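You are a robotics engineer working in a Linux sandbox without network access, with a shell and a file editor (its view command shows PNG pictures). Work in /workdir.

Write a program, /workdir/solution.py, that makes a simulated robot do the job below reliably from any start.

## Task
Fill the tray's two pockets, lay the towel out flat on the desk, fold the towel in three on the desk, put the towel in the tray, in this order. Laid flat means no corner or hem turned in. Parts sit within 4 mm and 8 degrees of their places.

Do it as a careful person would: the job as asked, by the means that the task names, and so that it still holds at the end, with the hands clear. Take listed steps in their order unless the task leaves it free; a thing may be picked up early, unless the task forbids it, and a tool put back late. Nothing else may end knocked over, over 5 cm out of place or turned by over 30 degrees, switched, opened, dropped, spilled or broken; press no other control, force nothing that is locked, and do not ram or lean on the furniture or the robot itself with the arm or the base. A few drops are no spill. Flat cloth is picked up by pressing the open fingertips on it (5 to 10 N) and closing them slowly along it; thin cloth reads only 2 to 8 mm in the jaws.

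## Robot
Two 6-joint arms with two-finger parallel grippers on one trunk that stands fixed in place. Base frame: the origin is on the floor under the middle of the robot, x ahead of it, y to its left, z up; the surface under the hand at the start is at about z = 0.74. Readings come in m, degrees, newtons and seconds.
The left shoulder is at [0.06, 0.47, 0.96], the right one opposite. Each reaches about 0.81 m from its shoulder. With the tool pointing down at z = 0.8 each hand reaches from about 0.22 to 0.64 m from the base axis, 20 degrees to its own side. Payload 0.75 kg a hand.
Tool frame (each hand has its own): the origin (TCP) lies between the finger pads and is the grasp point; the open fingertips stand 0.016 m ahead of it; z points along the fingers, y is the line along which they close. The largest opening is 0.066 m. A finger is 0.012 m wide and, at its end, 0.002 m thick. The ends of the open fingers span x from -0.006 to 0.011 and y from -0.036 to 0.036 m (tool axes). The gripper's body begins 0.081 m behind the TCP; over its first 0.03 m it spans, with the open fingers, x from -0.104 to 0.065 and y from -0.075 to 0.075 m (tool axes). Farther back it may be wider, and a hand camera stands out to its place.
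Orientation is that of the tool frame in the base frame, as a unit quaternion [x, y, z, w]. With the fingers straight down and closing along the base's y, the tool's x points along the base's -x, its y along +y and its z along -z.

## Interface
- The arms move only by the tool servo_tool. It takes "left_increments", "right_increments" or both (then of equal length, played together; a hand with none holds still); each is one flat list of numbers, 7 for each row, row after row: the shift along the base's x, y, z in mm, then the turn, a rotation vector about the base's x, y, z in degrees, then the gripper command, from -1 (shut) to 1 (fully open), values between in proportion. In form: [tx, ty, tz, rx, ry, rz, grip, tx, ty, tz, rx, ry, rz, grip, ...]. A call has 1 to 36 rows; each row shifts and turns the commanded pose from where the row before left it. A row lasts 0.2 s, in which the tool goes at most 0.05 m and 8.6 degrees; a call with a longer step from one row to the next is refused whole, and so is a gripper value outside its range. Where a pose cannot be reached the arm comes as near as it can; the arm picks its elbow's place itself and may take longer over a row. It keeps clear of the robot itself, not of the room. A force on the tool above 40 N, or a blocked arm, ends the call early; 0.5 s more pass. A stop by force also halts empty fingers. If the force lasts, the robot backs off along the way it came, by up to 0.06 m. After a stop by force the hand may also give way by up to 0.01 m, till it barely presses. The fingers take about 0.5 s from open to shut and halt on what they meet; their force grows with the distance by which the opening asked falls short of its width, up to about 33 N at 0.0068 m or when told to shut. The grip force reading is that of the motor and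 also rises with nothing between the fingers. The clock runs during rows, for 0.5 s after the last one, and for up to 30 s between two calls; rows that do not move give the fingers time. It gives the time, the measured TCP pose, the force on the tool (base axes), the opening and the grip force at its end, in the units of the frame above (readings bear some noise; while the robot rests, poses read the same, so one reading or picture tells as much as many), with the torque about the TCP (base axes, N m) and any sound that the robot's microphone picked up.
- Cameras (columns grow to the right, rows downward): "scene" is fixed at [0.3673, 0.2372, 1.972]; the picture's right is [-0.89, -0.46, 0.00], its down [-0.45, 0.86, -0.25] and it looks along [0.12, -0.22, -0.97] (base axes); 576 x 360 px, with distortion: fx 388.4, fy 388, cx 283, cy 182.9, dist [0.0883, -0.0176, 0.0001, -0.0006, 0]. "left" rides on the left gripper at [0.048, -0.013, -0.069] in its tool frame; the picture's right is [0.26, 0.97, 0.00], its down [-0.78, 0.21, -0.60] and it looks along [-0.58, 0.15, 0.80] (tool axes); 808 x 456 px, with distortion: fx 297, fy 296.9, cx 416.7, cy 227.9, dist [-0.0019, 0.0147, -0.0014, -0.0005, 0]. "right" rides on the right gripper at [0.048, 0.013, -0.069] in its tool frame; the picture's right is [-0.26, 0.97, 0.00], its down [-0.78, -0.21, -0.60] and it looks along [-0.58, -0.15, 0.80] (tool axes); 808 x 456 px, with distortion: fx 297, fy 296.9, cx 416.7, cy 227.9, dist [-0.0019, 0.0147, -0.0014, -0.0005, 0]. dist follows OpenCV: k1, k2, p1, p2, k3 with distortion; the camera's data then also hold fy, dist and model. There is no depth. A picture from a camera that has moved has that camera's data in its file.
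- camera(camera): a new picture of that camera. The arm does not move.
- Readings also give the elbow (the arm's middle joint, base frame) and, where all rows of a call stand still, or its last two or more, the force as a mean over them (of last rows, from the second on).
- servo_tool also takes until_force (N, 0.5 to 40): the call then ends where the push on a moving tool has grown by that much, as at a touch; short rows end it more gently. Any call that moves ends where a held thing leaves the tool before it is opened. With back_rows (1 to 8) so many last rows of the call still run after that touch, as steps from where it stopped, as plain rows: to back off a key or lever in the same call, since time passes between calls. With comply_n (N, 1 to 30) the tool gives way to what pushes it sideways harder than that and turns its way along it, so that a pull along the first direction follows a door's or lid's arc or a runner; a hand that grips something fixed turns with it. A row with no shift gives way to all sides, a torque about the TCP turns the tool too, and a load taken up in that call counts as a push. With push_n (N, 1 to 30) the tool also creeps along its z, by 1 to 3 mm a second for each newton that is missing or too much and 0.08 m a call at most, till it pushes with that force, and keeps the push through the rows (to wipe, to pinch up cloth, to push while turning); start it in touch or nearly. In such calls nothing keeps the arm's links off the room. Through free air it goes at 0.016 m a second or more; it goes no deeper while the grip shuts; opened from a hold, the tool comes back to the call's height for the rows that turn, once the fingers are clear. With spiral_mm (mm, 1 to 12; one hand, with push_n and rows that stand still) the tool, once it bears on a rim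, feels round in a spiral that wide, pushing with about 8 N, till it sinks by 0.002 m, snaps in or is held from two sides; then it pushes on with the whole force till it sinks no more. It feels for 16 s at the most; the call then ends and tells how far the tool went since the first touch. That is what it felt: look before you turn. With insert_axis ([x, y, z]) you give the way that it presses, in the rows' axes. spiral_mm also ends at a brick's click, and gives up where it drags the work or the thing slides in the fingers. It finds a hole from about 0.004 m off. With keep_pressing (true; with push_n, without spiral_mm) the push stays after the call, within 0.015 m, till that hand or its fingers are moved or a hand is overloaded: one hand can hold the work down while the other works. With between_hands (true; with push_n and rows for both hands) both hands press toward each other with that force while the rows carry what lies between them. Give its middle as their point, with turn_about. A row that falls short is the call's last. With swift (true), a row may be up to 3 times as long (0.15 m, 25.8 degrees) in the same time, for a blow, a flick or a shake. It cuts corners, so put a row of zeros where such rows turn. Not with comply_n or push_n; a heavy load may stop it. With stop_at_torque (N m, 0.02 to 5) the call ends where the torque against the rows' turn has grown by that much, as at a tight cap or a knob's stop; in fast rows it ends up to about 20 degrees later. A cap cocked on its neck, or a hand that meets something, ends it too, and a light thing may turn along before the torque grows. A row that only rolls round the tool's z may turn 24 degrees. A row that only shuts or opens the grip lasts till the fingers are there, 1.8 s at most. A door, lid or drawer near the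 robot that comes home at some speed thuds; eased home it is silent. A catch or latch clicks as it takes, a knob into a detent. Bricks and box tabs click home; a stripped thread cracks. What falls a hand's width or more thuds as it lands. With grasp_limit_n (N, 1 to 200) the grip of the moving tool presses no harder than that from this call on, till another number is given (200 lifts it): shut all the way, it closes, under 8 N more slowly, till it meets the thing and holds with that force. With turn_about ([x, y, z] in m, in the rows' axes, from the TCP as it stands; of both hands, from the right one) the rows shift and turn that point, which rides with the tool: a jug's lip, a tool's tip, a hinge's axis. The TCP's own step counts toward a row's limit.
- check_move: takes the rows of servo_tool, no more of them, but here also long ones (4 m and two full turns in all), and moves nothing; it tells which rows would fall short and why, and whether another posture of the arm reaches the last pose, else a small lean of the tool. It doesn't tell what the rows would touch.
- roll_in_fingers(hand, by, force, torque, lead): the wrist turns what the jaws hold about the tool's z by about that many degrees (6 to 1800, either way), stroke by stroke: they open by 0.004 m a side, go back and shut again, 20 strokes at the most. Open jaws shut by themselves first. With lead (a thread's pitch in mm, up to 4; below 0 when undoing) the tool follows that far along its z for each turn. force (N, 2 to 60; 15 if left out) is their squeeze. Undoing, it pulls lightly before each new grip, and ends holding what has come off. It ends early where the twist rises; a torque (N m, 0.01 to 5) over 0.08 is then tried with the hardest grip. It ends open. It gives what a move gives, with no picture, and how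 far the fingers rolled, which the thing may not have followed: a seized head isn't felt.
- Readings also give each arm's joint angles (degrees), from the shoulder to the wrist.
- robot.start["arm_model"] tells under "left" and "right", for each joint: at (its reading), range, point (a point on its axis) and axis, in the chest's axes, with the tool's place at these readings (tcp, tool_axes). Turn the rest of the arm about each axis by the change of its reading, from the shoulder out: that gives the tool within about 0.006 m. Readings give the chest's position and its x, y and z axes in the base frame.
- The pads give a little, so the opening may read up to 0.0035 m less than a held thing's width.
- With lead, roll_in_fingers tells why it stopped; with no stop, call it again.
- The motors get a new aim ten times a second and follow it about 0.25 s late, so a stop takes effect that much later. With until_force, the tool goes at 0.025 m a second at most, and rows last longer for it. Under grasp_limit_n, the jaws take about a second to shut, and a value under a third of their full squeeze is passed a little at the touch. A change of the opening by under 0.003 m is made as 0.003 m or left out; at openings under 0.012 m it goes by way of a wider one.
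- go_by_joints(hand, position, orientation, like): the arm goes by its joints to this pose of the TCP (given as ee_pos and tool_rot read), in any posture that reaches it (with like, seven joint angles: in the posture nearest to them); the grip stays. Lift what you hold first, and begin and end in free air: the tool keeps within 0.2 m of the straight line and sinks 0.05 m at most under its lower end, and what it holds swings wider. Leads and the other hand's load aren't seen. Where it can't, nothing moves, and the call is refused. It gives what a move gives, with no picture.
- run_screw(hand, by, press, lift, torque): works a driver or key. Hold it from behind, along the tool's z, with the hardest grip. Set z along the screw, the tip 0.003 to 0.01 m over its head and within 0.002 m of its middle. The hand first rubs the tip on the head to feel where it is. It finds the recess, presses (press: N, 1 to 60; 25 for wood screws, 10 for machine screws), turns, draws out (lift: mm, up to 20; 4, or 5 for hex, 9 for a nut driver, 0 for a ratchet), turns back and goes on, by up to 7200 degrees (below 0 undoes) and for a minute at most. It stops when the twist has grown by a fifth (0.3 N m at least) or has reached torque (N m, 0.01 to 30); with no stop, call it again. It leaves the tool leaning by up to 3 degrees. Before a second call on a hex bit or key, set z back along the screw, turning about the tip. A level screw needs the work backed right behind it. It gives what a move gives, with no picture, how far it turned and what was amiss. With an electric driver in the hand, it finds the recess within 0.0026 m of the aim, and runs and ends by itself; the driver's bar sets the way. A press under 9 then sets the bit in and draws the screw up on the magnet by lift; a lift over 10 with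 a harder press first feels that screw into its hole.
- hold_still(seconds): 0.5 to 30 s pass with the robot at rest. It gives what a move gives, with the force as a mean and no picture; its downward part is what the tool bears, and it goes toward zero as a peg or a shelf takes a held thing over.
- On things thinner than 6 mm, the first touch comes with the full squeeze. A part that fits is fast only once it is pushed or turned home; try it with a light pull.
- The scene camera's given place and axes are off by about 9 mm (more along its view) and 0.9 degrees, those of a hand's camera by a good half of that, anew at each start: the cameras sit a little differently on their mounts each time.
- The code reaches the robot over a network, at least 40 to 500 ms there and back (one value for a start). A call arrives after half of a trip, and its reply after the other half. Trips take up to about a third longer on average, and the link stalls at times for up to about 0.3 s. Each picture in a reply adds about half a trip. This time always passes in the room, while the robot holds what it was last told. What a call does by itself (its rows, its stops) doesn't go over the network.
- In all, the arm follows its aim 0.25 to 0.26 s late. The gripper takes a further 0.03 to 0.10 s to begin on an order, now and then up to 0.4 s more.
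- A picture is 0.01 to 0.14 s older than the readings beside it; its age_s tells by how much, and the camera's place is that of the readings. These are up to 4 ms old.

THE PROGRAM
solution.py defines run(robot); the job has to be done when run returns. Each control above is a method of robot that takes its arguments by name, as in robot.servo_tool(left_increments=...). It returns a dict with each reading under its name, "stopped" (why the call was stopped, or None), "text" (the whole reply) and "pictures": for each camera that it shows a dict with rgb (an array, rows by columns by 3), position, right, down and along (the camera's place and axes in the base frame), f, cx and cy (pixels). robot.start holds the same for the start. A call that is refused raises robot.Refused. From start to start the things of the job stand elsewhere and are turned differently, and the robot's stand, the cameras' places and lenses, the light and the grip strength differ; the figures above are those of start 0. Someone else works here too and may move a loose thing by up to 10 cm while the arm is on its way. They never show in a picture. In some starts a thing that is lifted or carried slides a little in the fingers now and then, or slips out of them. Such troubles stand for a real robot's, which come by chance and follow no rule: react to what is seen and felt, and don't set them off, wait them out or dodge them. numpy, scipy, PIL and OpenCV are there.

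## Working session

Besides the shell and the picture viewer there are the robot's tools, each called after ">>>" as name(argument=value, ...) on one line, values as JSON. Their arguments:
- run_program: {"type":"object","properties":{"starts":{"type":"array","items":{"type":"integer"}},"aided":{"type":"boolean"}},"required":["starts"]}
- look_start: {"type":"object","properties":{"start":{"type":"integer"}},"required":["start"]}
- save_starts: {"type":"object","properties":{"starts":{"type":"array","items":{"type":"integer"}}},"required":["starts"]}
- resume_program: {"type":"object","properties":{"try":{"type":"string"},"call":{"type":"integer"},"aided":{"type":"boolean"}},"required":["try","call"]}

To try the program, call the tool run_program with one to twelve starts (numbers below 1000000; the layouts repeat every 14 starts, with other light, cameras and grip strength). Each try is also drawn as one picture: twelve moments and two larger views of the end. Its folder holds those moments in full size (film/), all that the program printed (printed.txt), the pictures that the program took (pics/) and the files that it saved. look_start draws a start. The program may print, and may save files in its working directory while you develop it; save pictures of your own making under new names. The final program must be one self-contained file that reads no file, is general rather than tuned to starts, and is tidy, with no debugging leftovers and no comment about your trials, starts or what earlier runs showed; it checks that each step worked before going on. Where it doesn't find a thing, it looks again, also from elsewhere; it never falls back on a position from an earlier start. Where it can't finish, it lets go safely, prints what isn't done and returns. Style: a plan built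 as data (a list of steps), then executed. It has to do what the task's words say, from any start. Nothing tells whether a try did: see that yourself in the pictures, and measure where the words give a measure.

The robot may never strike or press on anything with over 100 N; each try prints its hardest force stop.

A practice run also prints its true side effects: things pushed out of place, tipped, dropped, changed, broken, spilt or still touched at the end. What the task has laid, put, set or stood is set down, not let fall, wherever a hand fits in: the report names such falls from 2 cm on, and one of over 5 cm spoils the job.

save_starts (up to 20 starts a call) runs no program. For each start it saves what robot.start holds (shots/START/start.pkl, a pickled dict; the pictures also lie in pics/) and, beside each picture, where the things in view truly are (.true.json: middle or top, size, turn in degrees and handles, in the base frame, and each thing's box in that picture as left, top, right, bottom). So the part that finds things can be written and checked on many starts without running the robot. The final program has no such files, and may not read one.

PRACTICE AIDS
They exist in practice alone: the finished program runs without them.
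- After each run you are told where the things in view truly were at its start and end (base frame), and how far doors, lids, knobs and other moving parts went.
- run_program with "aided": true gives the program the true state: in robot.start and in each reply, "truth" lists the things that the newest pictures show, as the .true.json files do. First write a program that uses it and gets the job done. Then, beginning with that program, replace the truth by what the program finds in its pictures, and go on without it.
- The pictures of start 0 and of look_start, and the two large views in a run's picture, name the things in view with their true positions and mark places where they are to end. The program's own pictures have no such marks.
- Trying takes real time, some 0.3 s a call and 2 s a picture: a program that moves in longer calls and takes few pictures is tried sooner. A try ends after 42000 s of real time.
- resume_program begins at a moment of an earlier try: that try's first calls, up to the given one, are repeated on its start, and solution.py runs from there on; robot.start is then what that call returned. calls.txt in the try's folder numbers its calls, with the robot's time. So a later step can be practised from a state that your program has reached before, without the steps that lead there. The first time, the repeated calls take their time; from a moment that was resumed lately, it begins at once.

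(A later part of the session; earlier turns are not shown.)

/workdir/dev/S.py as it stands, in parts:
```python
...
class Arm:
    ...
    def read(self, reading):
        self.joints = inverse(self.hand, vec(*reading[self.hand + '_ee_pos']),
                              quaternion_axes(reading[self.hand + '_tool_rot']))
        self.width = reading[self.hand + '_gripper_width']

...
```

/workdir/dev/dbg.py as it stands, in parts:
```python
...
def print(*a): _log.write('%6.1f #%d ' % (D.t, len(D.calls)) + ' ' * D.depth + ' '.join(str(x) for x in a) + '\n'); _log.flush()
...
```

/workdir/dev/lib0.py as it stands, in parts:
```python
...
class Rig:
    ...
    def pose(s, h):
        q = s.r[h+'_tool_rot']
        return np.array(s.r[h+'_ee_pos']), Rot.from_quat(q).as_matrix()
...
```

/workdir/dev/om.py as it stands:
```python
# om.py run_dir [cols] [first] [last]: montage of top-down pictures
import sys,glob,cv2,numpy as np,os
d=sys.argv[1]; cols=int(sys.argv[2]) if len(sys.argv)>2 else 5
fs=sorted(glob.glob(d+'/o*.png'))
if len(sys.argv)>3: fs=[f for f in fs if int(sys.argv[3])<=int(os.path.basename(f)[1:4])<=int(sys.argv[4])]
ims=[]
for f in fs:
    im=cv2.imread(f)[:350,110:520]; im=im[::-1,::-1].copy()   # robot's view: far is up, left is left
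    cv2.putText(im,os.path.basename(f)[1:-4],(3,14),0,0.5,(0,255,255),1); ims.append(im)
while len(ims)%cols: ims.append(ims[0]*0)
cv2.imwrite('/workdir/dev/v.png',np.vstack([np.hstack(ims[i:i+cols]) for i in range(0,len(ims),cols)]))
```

View /workdir/dev/v.png

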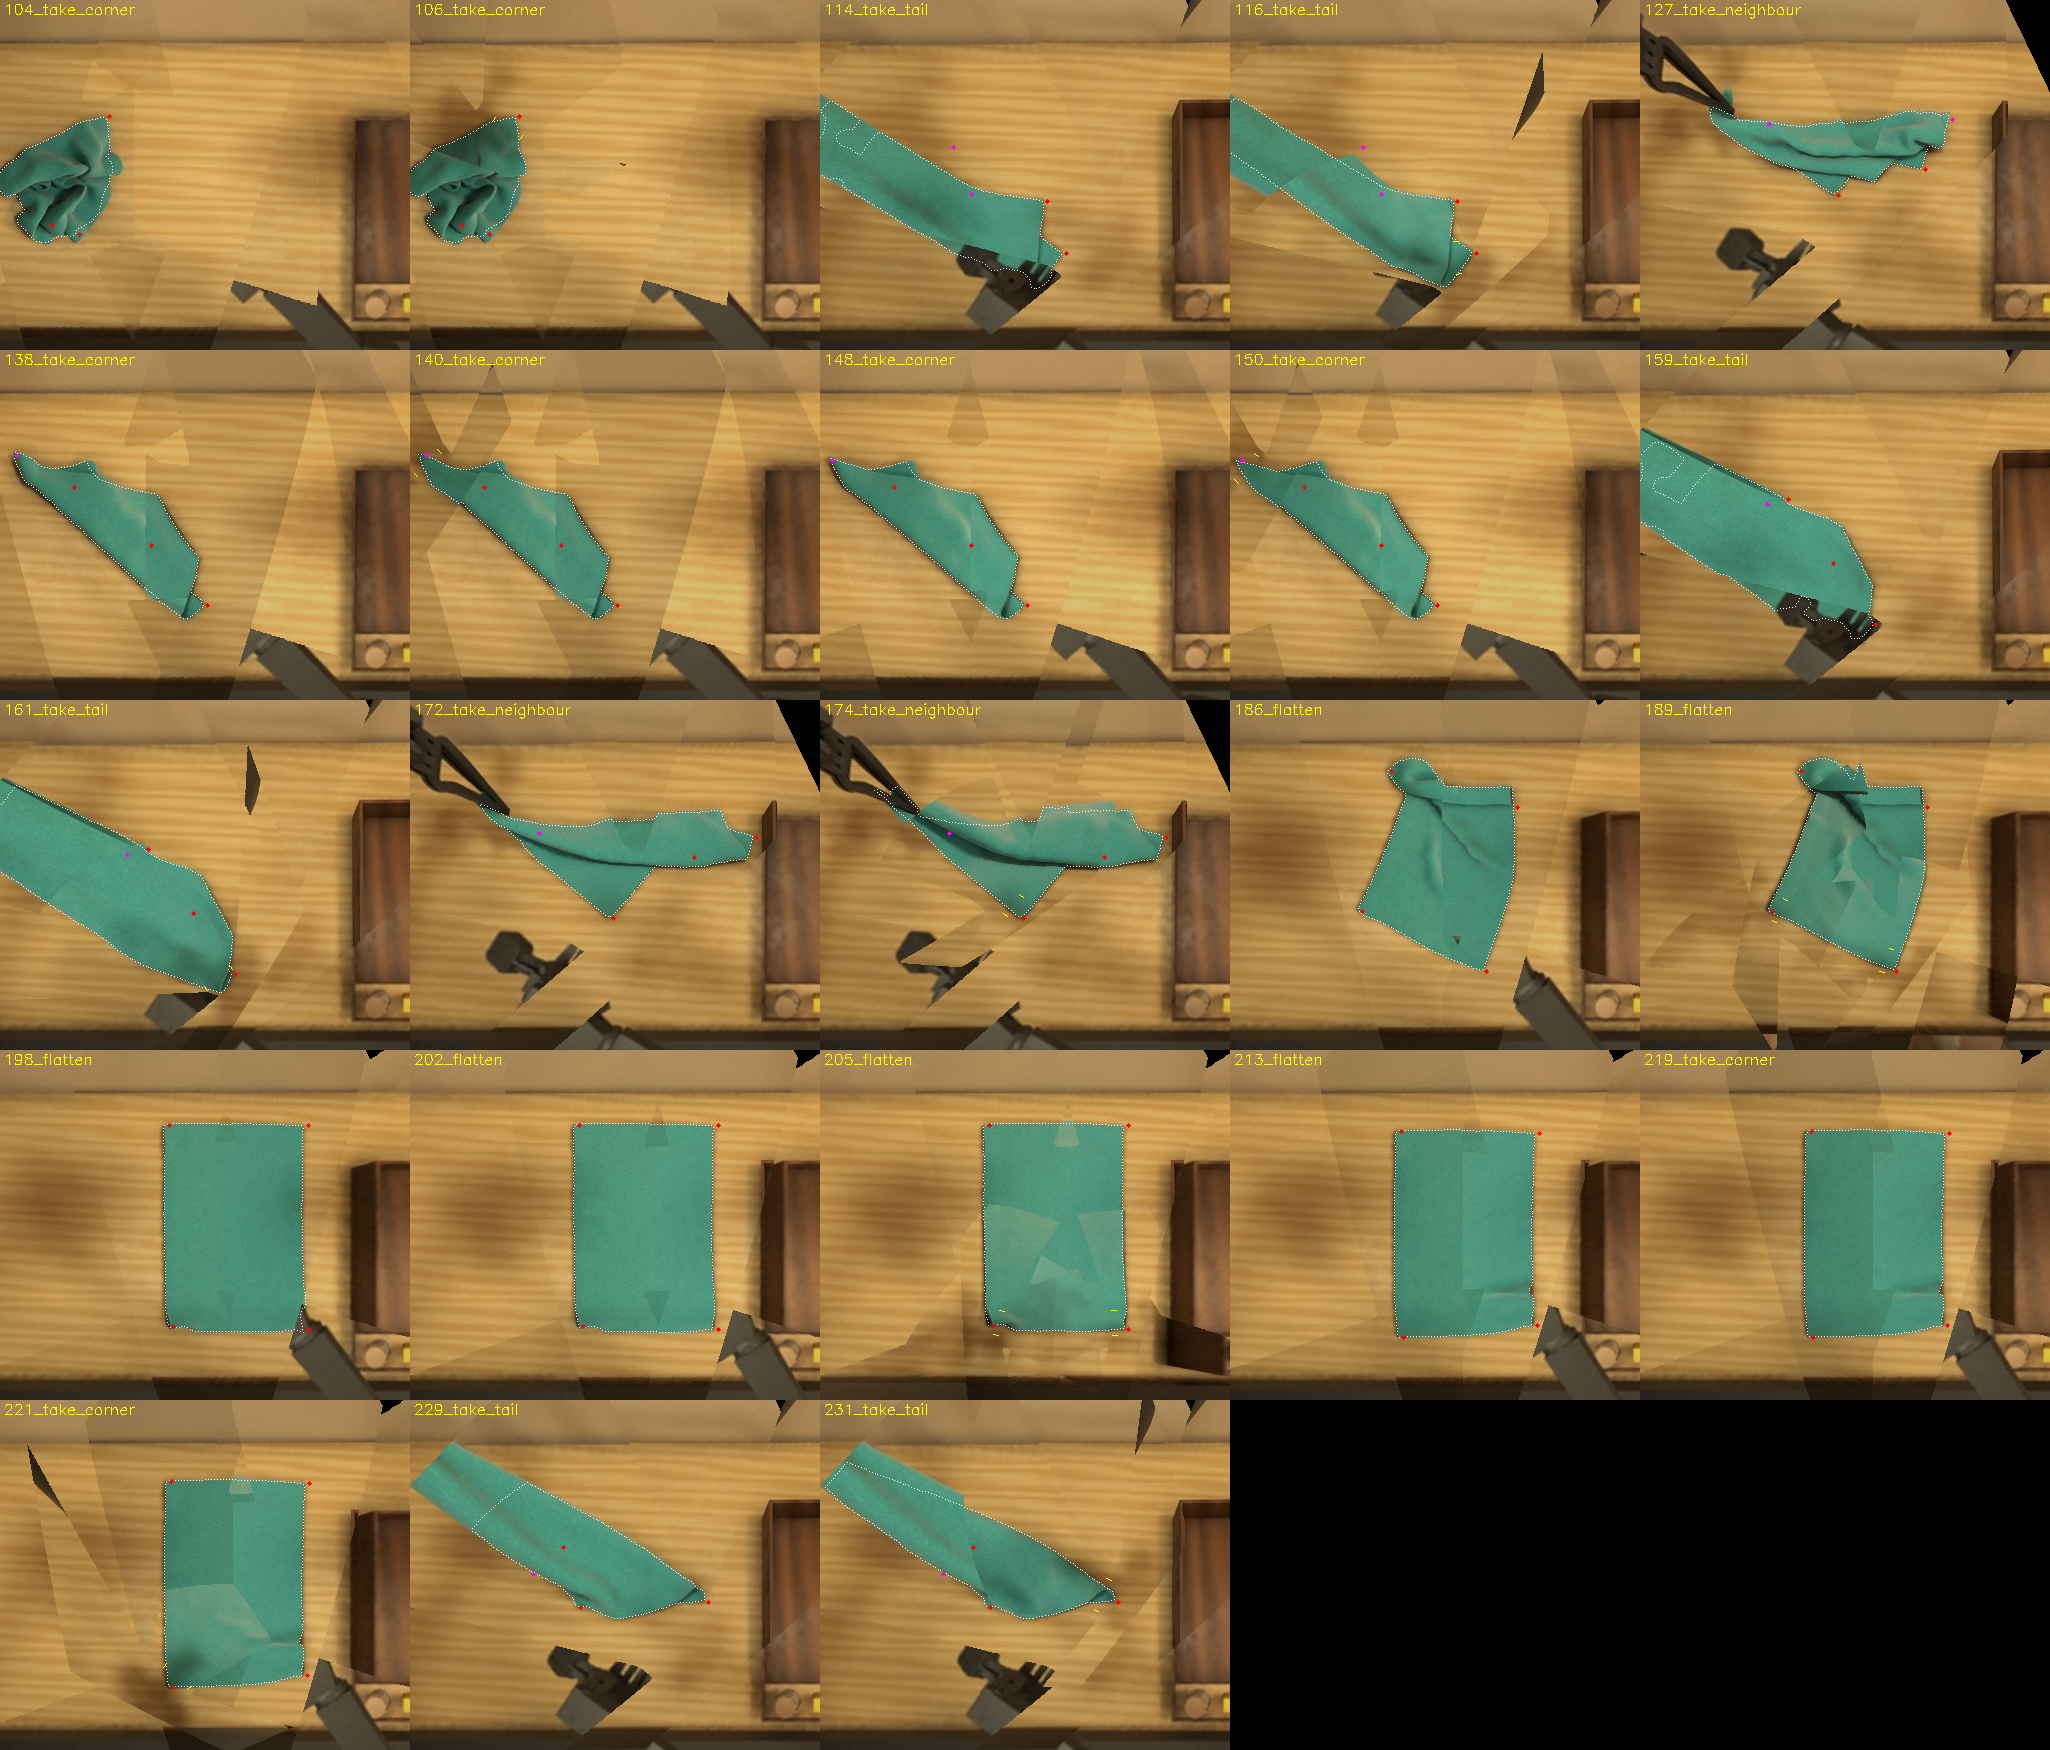

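```bash
cd /workdir && cat > dev/lv.py <<'E'
# lv.py run_dir [from-pattern]: compact log
import sys,re
t=open(sys.argv[1]+'/log.txt').read().split('Traceback')[0].splitlines()
pat=sys.argv[2] if len(sys.argv)>2 else '> take_corner'
k=next((i for i,l in enumerate(t) if pat in l),len(t))
for l in t[k:]:
    if 'outline' in l or l.split()[2:3]==['TOWEL'] or '> free' in l: continue
    l=re.sub(r'\s+',' ',l); l=re.sub(r'; the commanded pose.*','',l); l=l.replace('the force on the tool ','').replace('(the readings are from after the stop)','')
    l=re.sub(r" \{'left.*",'',l)
    print(l[:200])
E
for s in 33 38 40; do echo == $s; python3 dev/lv.py runs/014_start$s; done; python3 dev/om.py runs/014_start38 5; cp dev/v.png dev/v1.png; python3 dev/om.py runs/014_start40 5; cp dev/v.png dev/v2.png
```

```text
== 33
 203.2 #133 > take_corner 
 214.9 #140 pressed left [ 0.685 0.242 0.753 -12.727 23.41 -5.287] miss [5.7 3.7 5.4] F [-12.4, 4.2, 7.8]
 219.6 #141 shut True left w 7.3
 219.6 #141 > take_tail 
 240.9 #150 pressed right [ 0.296 0.029 0.752 90.406 -0. 0. ] miss [ 1.2 -0.3 6.9] F [-4.2, -10.1, 12.1]
 245.3 #151 shut True right w 7.9
 245.3 #151 > take_neighbour 
 251.2 #153 STOPPED stopped in row 9 (left hand): changed by as much as was asked
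 252.0 #155 after stretch 0.382 TOWEL open 0.18 top 1.049 [[0.246, -0.281, 1.012], [0.272, -0.224, 0.942], [0.282, 0.114, 1.028], [0.236, 0.084, 0.832]]
 265.8 #164 pressed right [ 0.381 0.099 0.753 38.129 23.539 12.12 ] miss [ 1.4 -0.7 5.1] F [-6.3, -15.1, 9.2]
 269.4 #165 shut True right w 4.0
 269.4 #165 > spread 
 276.4 #167 STOPPED stopped in row 1 (right hand): changed by as much as was asked
 277.2 #169 after stretch 0.183 TOWEL open 0.09 top 1.185 [[0.232, -0.11, 0.785], [0.222, 0.15, 0.796], [0.241, 0.068, 1.172], [0.234, -0.103, 1.172]]
 277.2 #169 > lay_away 0.183
 282.7 #171 > flatten 
 291.2 #179 pressed left [ 0.335 0.143 0.753 -97.508 3.389 -12.55 ] miss [-1.2 4. 5.9] F [-10.1, 14.5, 25.3]
 291.2 #179 pressed right [ 0.313 -0.091 0.753 87.779 5.461 11.797] miss [-1.9 -2.9 5.2] F [-7.5, -15.3, 24.2]
 292.2 #180 STOPPED stopped in row 3 (left hand): passed its limit at 45 N 
 295.7 #182 shut False left w 30.0 right w 30.0
 304.1 #190 pressed left [ 0.325 0.14 0.753 -97.738 3.339 -12.564] miss [-2. 3.9 6.2] F [-9.3, 12.6, 26.2]
 304.1 #190 pressed right [ 0.306 -0.083 0.753 89.929 5.015 11.994] miss [ 0.2 -5.3 5.2] F [-4.0, -9.1, 20.5]
 305.1 #191 STOPPED stopped in row 3 (left hand): passed its limit at 46 N 
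 308.1 #193 shut False left w 30.0 right w 29.7
 316.9 #201 pressed left [ 0.316 0.139 0.753 -96.721 3.561 -12.503] miss [-1.2 1.9 6. ] F [-5.7, 10.0, 20.6]
 316.9 #201 pressed right [ 0.3 -0.085 0.753 90. 5. 12. ] miss [-3. -4.1 4.9] F [-7.2, -14.6, 25.9]
 317.9 #202 STOPPED stopped in row 3 (right hand): passed its limit at 48 N 
 321.6 #204 shut False left w 29.7 right w 29.7
 330.1 #212 pressed left [ 0.305 0.14 0.753 -94.246 4.098 -12.337] miss [-1.9 4.3 6.1] F [-8.1, 13.1, 24.0]
 330.1 #212 pressed right [ 0.293 -0.082 0.753 93.348 4.291 12.272] miss [-0.6 -2.2 5. ] F [-3.6, -8.6, 15.5]
 331.2 #213 STOPPED stopped in row 3 (left hand): passed its limit at 52 N 
 334.3 #215 shut False left w 30.4 right w 29.7
 334.3 #215 Could not lay the towel flat: the fingers get no hold of the towel.
 337.5 #217 > take_corner 
 339.6 #221 > haul <<run_path>.Outline object at 0x7fb5d6ca9e90>
 350.0 #224 pressed left [ 0.319 0.122 0.759 -53.344 0. 0. ] miss [ 1.5 0.7 -0.1] F [-0.3, -0.4, 6.1]
 358.9 #225 shut True left w 5.0
 358.9 #225 > lay_aside left
 384.1 #235 pressed left [ 0.627 0.438 0.752 68.341 0. 0. ] miss [-2.8 0.9 0.8] F [-6.7, -0.4, 6.9]
 388.9 #236 shut True left w 3.0
 388.9 #236 > take_tail 
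 412.1 #245 pressed right [ 0.304 -0.013 0.752 42.995 0. 0. ] miss [-0.2 -0.7 4.3] F [-3.9, -8.7, 11.0]
 420.6 #246 shut True right w 5.0
 420.6 #246 > take_neighbour 
 426.6 #249 after stretch 0.462 TOWEL open 0.18 top 1.056 [[0.275, 0.048, 0.871], [0.279, 0.16, 1.039], [0.255, -0.13, 0.862], [0.251, -0.31, 1.036]]
 434.4 #255 Could not take a neighbouring corner: the towel offers no hold where one is needed.
 435.7 #256 > lay_aside left
 454.0 #262 > take_corner 
 466.1 #269 pressed left [ 0.583 0.453 0.752 52.384 0. 0. ] miss [-1.8 3.9 2.8] F [-4.3, 0.0, 7.9]
 469.9 #270 shut True left w 4.6
 469.9 #270 > take_tail 
 473.5 #271 
== 38
 149.5 #102 > take_corner 
 161.4 #109 pressed left [ 0.673 0.284 0.753 -9.102 15.799 -2.531] miss [ 4.3 -1.4 6. ] F [-1.0, -0.6, 6.7]
 165.6 #110 shut True left w 6.0
 165.6 #110 > take_tail 
 187.2 #119 pressed right [ 0.338 0.009 0.752 89.128 0. 0. ] miss [-0.8 0.5 5.5] F [-1.4, -3.7, 9.1]
 190.9 #120 shut True right w 6.3
 190.9 #120 > take_neighbour 
 197.6 #123 after stretch 0.457 TOWEL open 0.2 top 1.047 [[0.256, -0.308, 1.03], [0.303, -0.15, 0.881], [0.29, 0.16, 1.003], [0.253, 0.063, 0.888]]
 205.3 #129 Could not take a neighbouring corner: the towel offers no hold where one is needed.
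 206.7 #130 > lay_aside left
 224.9 #136 > take_corner 
 236.6 #143 pressed left [ 0.597 0.428 0.752 26.227 0. 0. ] miss [-1. -2. 4.3] F [-9.6, 0.5, 8.9]
 241.6 #144 shut True left w 3.9
 241.6 #144 > take_tail 
 263.4 #153 pressed right [ 0.28 -0.007 0.752 69.569 0. 0. ] miss [-0.5 0.1 5.3] F [-3.3, -10.2, 12.2]
 271.4 #154 shut True right w 6.9
 271.4 #154 > take_neighbour 
 277.0 #157 after stretch 0.452 TOWEL open 0.16 top 1.057 [[0.255, -0.303, 1.018], [0.271, -0.15, 0.891], [0.289, 0.154, 1.038], [0.283, 0.048, 0.865]]
 285.1 #163 Could not take a neighbouring corner: the towel offers no hold where one is needed.
 286.4 #164 > lay_aside left
 304.6 #170 > take_corner 
 316.6 #177 pressed left [ 0.608 0.443 0.752 44.89 0. 0. ] miss [-3.2 0.6 1.8] F [-13.9, 1.3, 7.1]
 327.8 #180 shut False left w 29.7
 341.6 #187 pressed left [ 0.598 0.448 0.752 55.454 0. 0. ] miss [-0.9 -0.7 2.1] F [-11.3, 1.0, 10.0]
 354.3 #190 shut False left w 30.0
 368.6 #197 pressed left [ 0.591 0.451 0.752 61.082 0. 0. ] miss [-3.6 -0.5 1.7] F [-6.1, -0.4, 5.6]
 376.0 #200 shut False left w 29.7
 390.6 #207 pressed left [ 0.585 0.452 0.752 64.34 0. 0. ] miss [-2.5 1.5 1.9] F [-8.7, 0.9, 7.7]
 398.6 #208 shut True left w 3.3
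 398.6 #208 > take_tail 
 424.2 #218 pressed right [ 0.387 -0.063 0.752 79.441 0. 0. ] miss [ 0.5 -1.4 5.7] F [-4.6, -8.2, 13.2]
 428.6 #219 shut True right w 4.5
 428.6 #219 > take_neighbour 
 434.5 #222 after stretch 0.462 TOWEL open 0.18 top 1.048 [[0.266, -0.202, 1.043], [0.243, -0.028, 0.862], [0.269, 0.291, 1.048], [0.26, 0.155, 0.841]]
 442.2 #228 Could not take a neighbouring corner: the towel offers no hold where one is needed.
 443.8 #229 > lay_aside right
 460.9 #235 > take_corner 
 464.5 #239 > haul <<run_path>.Outline object at 0x7f9fe7e05c50>
 471.7 #241 
== 40
 162.6 #97 > take_corner 
 174.8 #104 pressed left [ 0.581 0.172 0.753 -44.583 4.273 -4.212] miss [2.1 1.2 4.8] F [-7.1, 4.9, 9.3]
 179.9 #105 shut True left w 4.4
 179.9 #105 > take_tail 
 203.1 #114 pressed right [ 0.331 0.016 0.752 80.852 0. 0. ] miss [ 0.4 -2. 4.4] F [-3.8, -7.3, 10.0]
 206.8 #115 shut True right w 4.6
 206.8 #115 > take_neighbour 
 213.8 #118 after stretch 0.460 TOWEL open 0.18 top 1.051 [[0.259, -0.313, 1.043], [0.298, -0.132, 0.904], [0.283, 0.15, 1.027], [0.265, 0.046, 0.87]]
 222.2 #124 Could not take a neighbouring corner: the towel offers no hold where one is needed.
 224.0 #125 > lay_aside left
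 243.1 #131 > take_corner 
 255.6 #138 pressed left [ 0.625 0.424 0.752 24.813 0. 0. ] miss [-5.9 -1.2 1.6] F [-20.0, 2.9, 10.7]
 268.1 #141 shut False left w 29.7
 282.4 #148 pressed left [ 0.628 0.429 0.752 32.824 0. 0. ] miss [-5.9 2.3 1.8] F [-10.6, 2.0, 11.9]
 293.9 #151 shut False left w 29.7
 307.4 #158 pressed left [ 0.63 0.429 0.752 31.513 0. 0. ] miss [-5.5 0.7 1.7] F [-15.8, 1.0, 7.0]
 318.9 #161 shut False left w 30.6
 332.6 #168 pressed left [ 0.629 0.428 0.752 32.6 0. 0. ] miss [-3.8 -0.7 1.4] F [-15.2, 1.2, 9.7]
 345.1 #171 shut False left w 30.1
 345.1 #171 Could not take a corner of the towel: the fingers get no hold of the towel.
 348.1 #173 > take_corner 
 361.7 #180 pressed left [ 0.633 0.426 0.752 30.769 0. 0. ] miss [-5.4 -1.8 1.4] F [-19.9, 1.9, 10.4]
 364.2 #181 STOPPED stopped in row 6 (left hand): the held thing left the tool
 367.4 #183 shut False left w 29.9
 381.1 #190 pressed left [ 0.634 0.421 0.752 29.056 0. 0. ] miss [-3.2 -2.5 1.4] F [-15.8, 1.0, 8.5]
 392.7 #193 shut False left w 30.1
 406.7 #200 pressed left [ 0.634 0.419 0.752 28.038 0. 0. ] miss [-5.1 -2. 1.3] F [-9.7, 0.8, 12.1]
 419.1 #203 shut False left w 29.7
 432.6 #210 pressed left [ 0.635 0.417 0.752 29.026 0. 0. ] miss [-1.9 -1.2 1.6] F [-17.1, 1.3, 9.3]
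 435.2 #211 STOPPED stopped in row 6 (left hand): the held thing left the tool
 438.7 #213 shut False left w 30.6
 438.7 #213 Could not take a corner of the towel: the fingers get no hold of the towel.
 441.6 #215 > take_corner 
 454.5 #222 pressed left [ 0.635 0.416 0.752 27.452 0. 0. ] miss [-4.3 -1.5 1.5] F [-14.7, 1.7, 9.2]
 461.5 #225 shut False left w 30.1
 471.5 #230 
```

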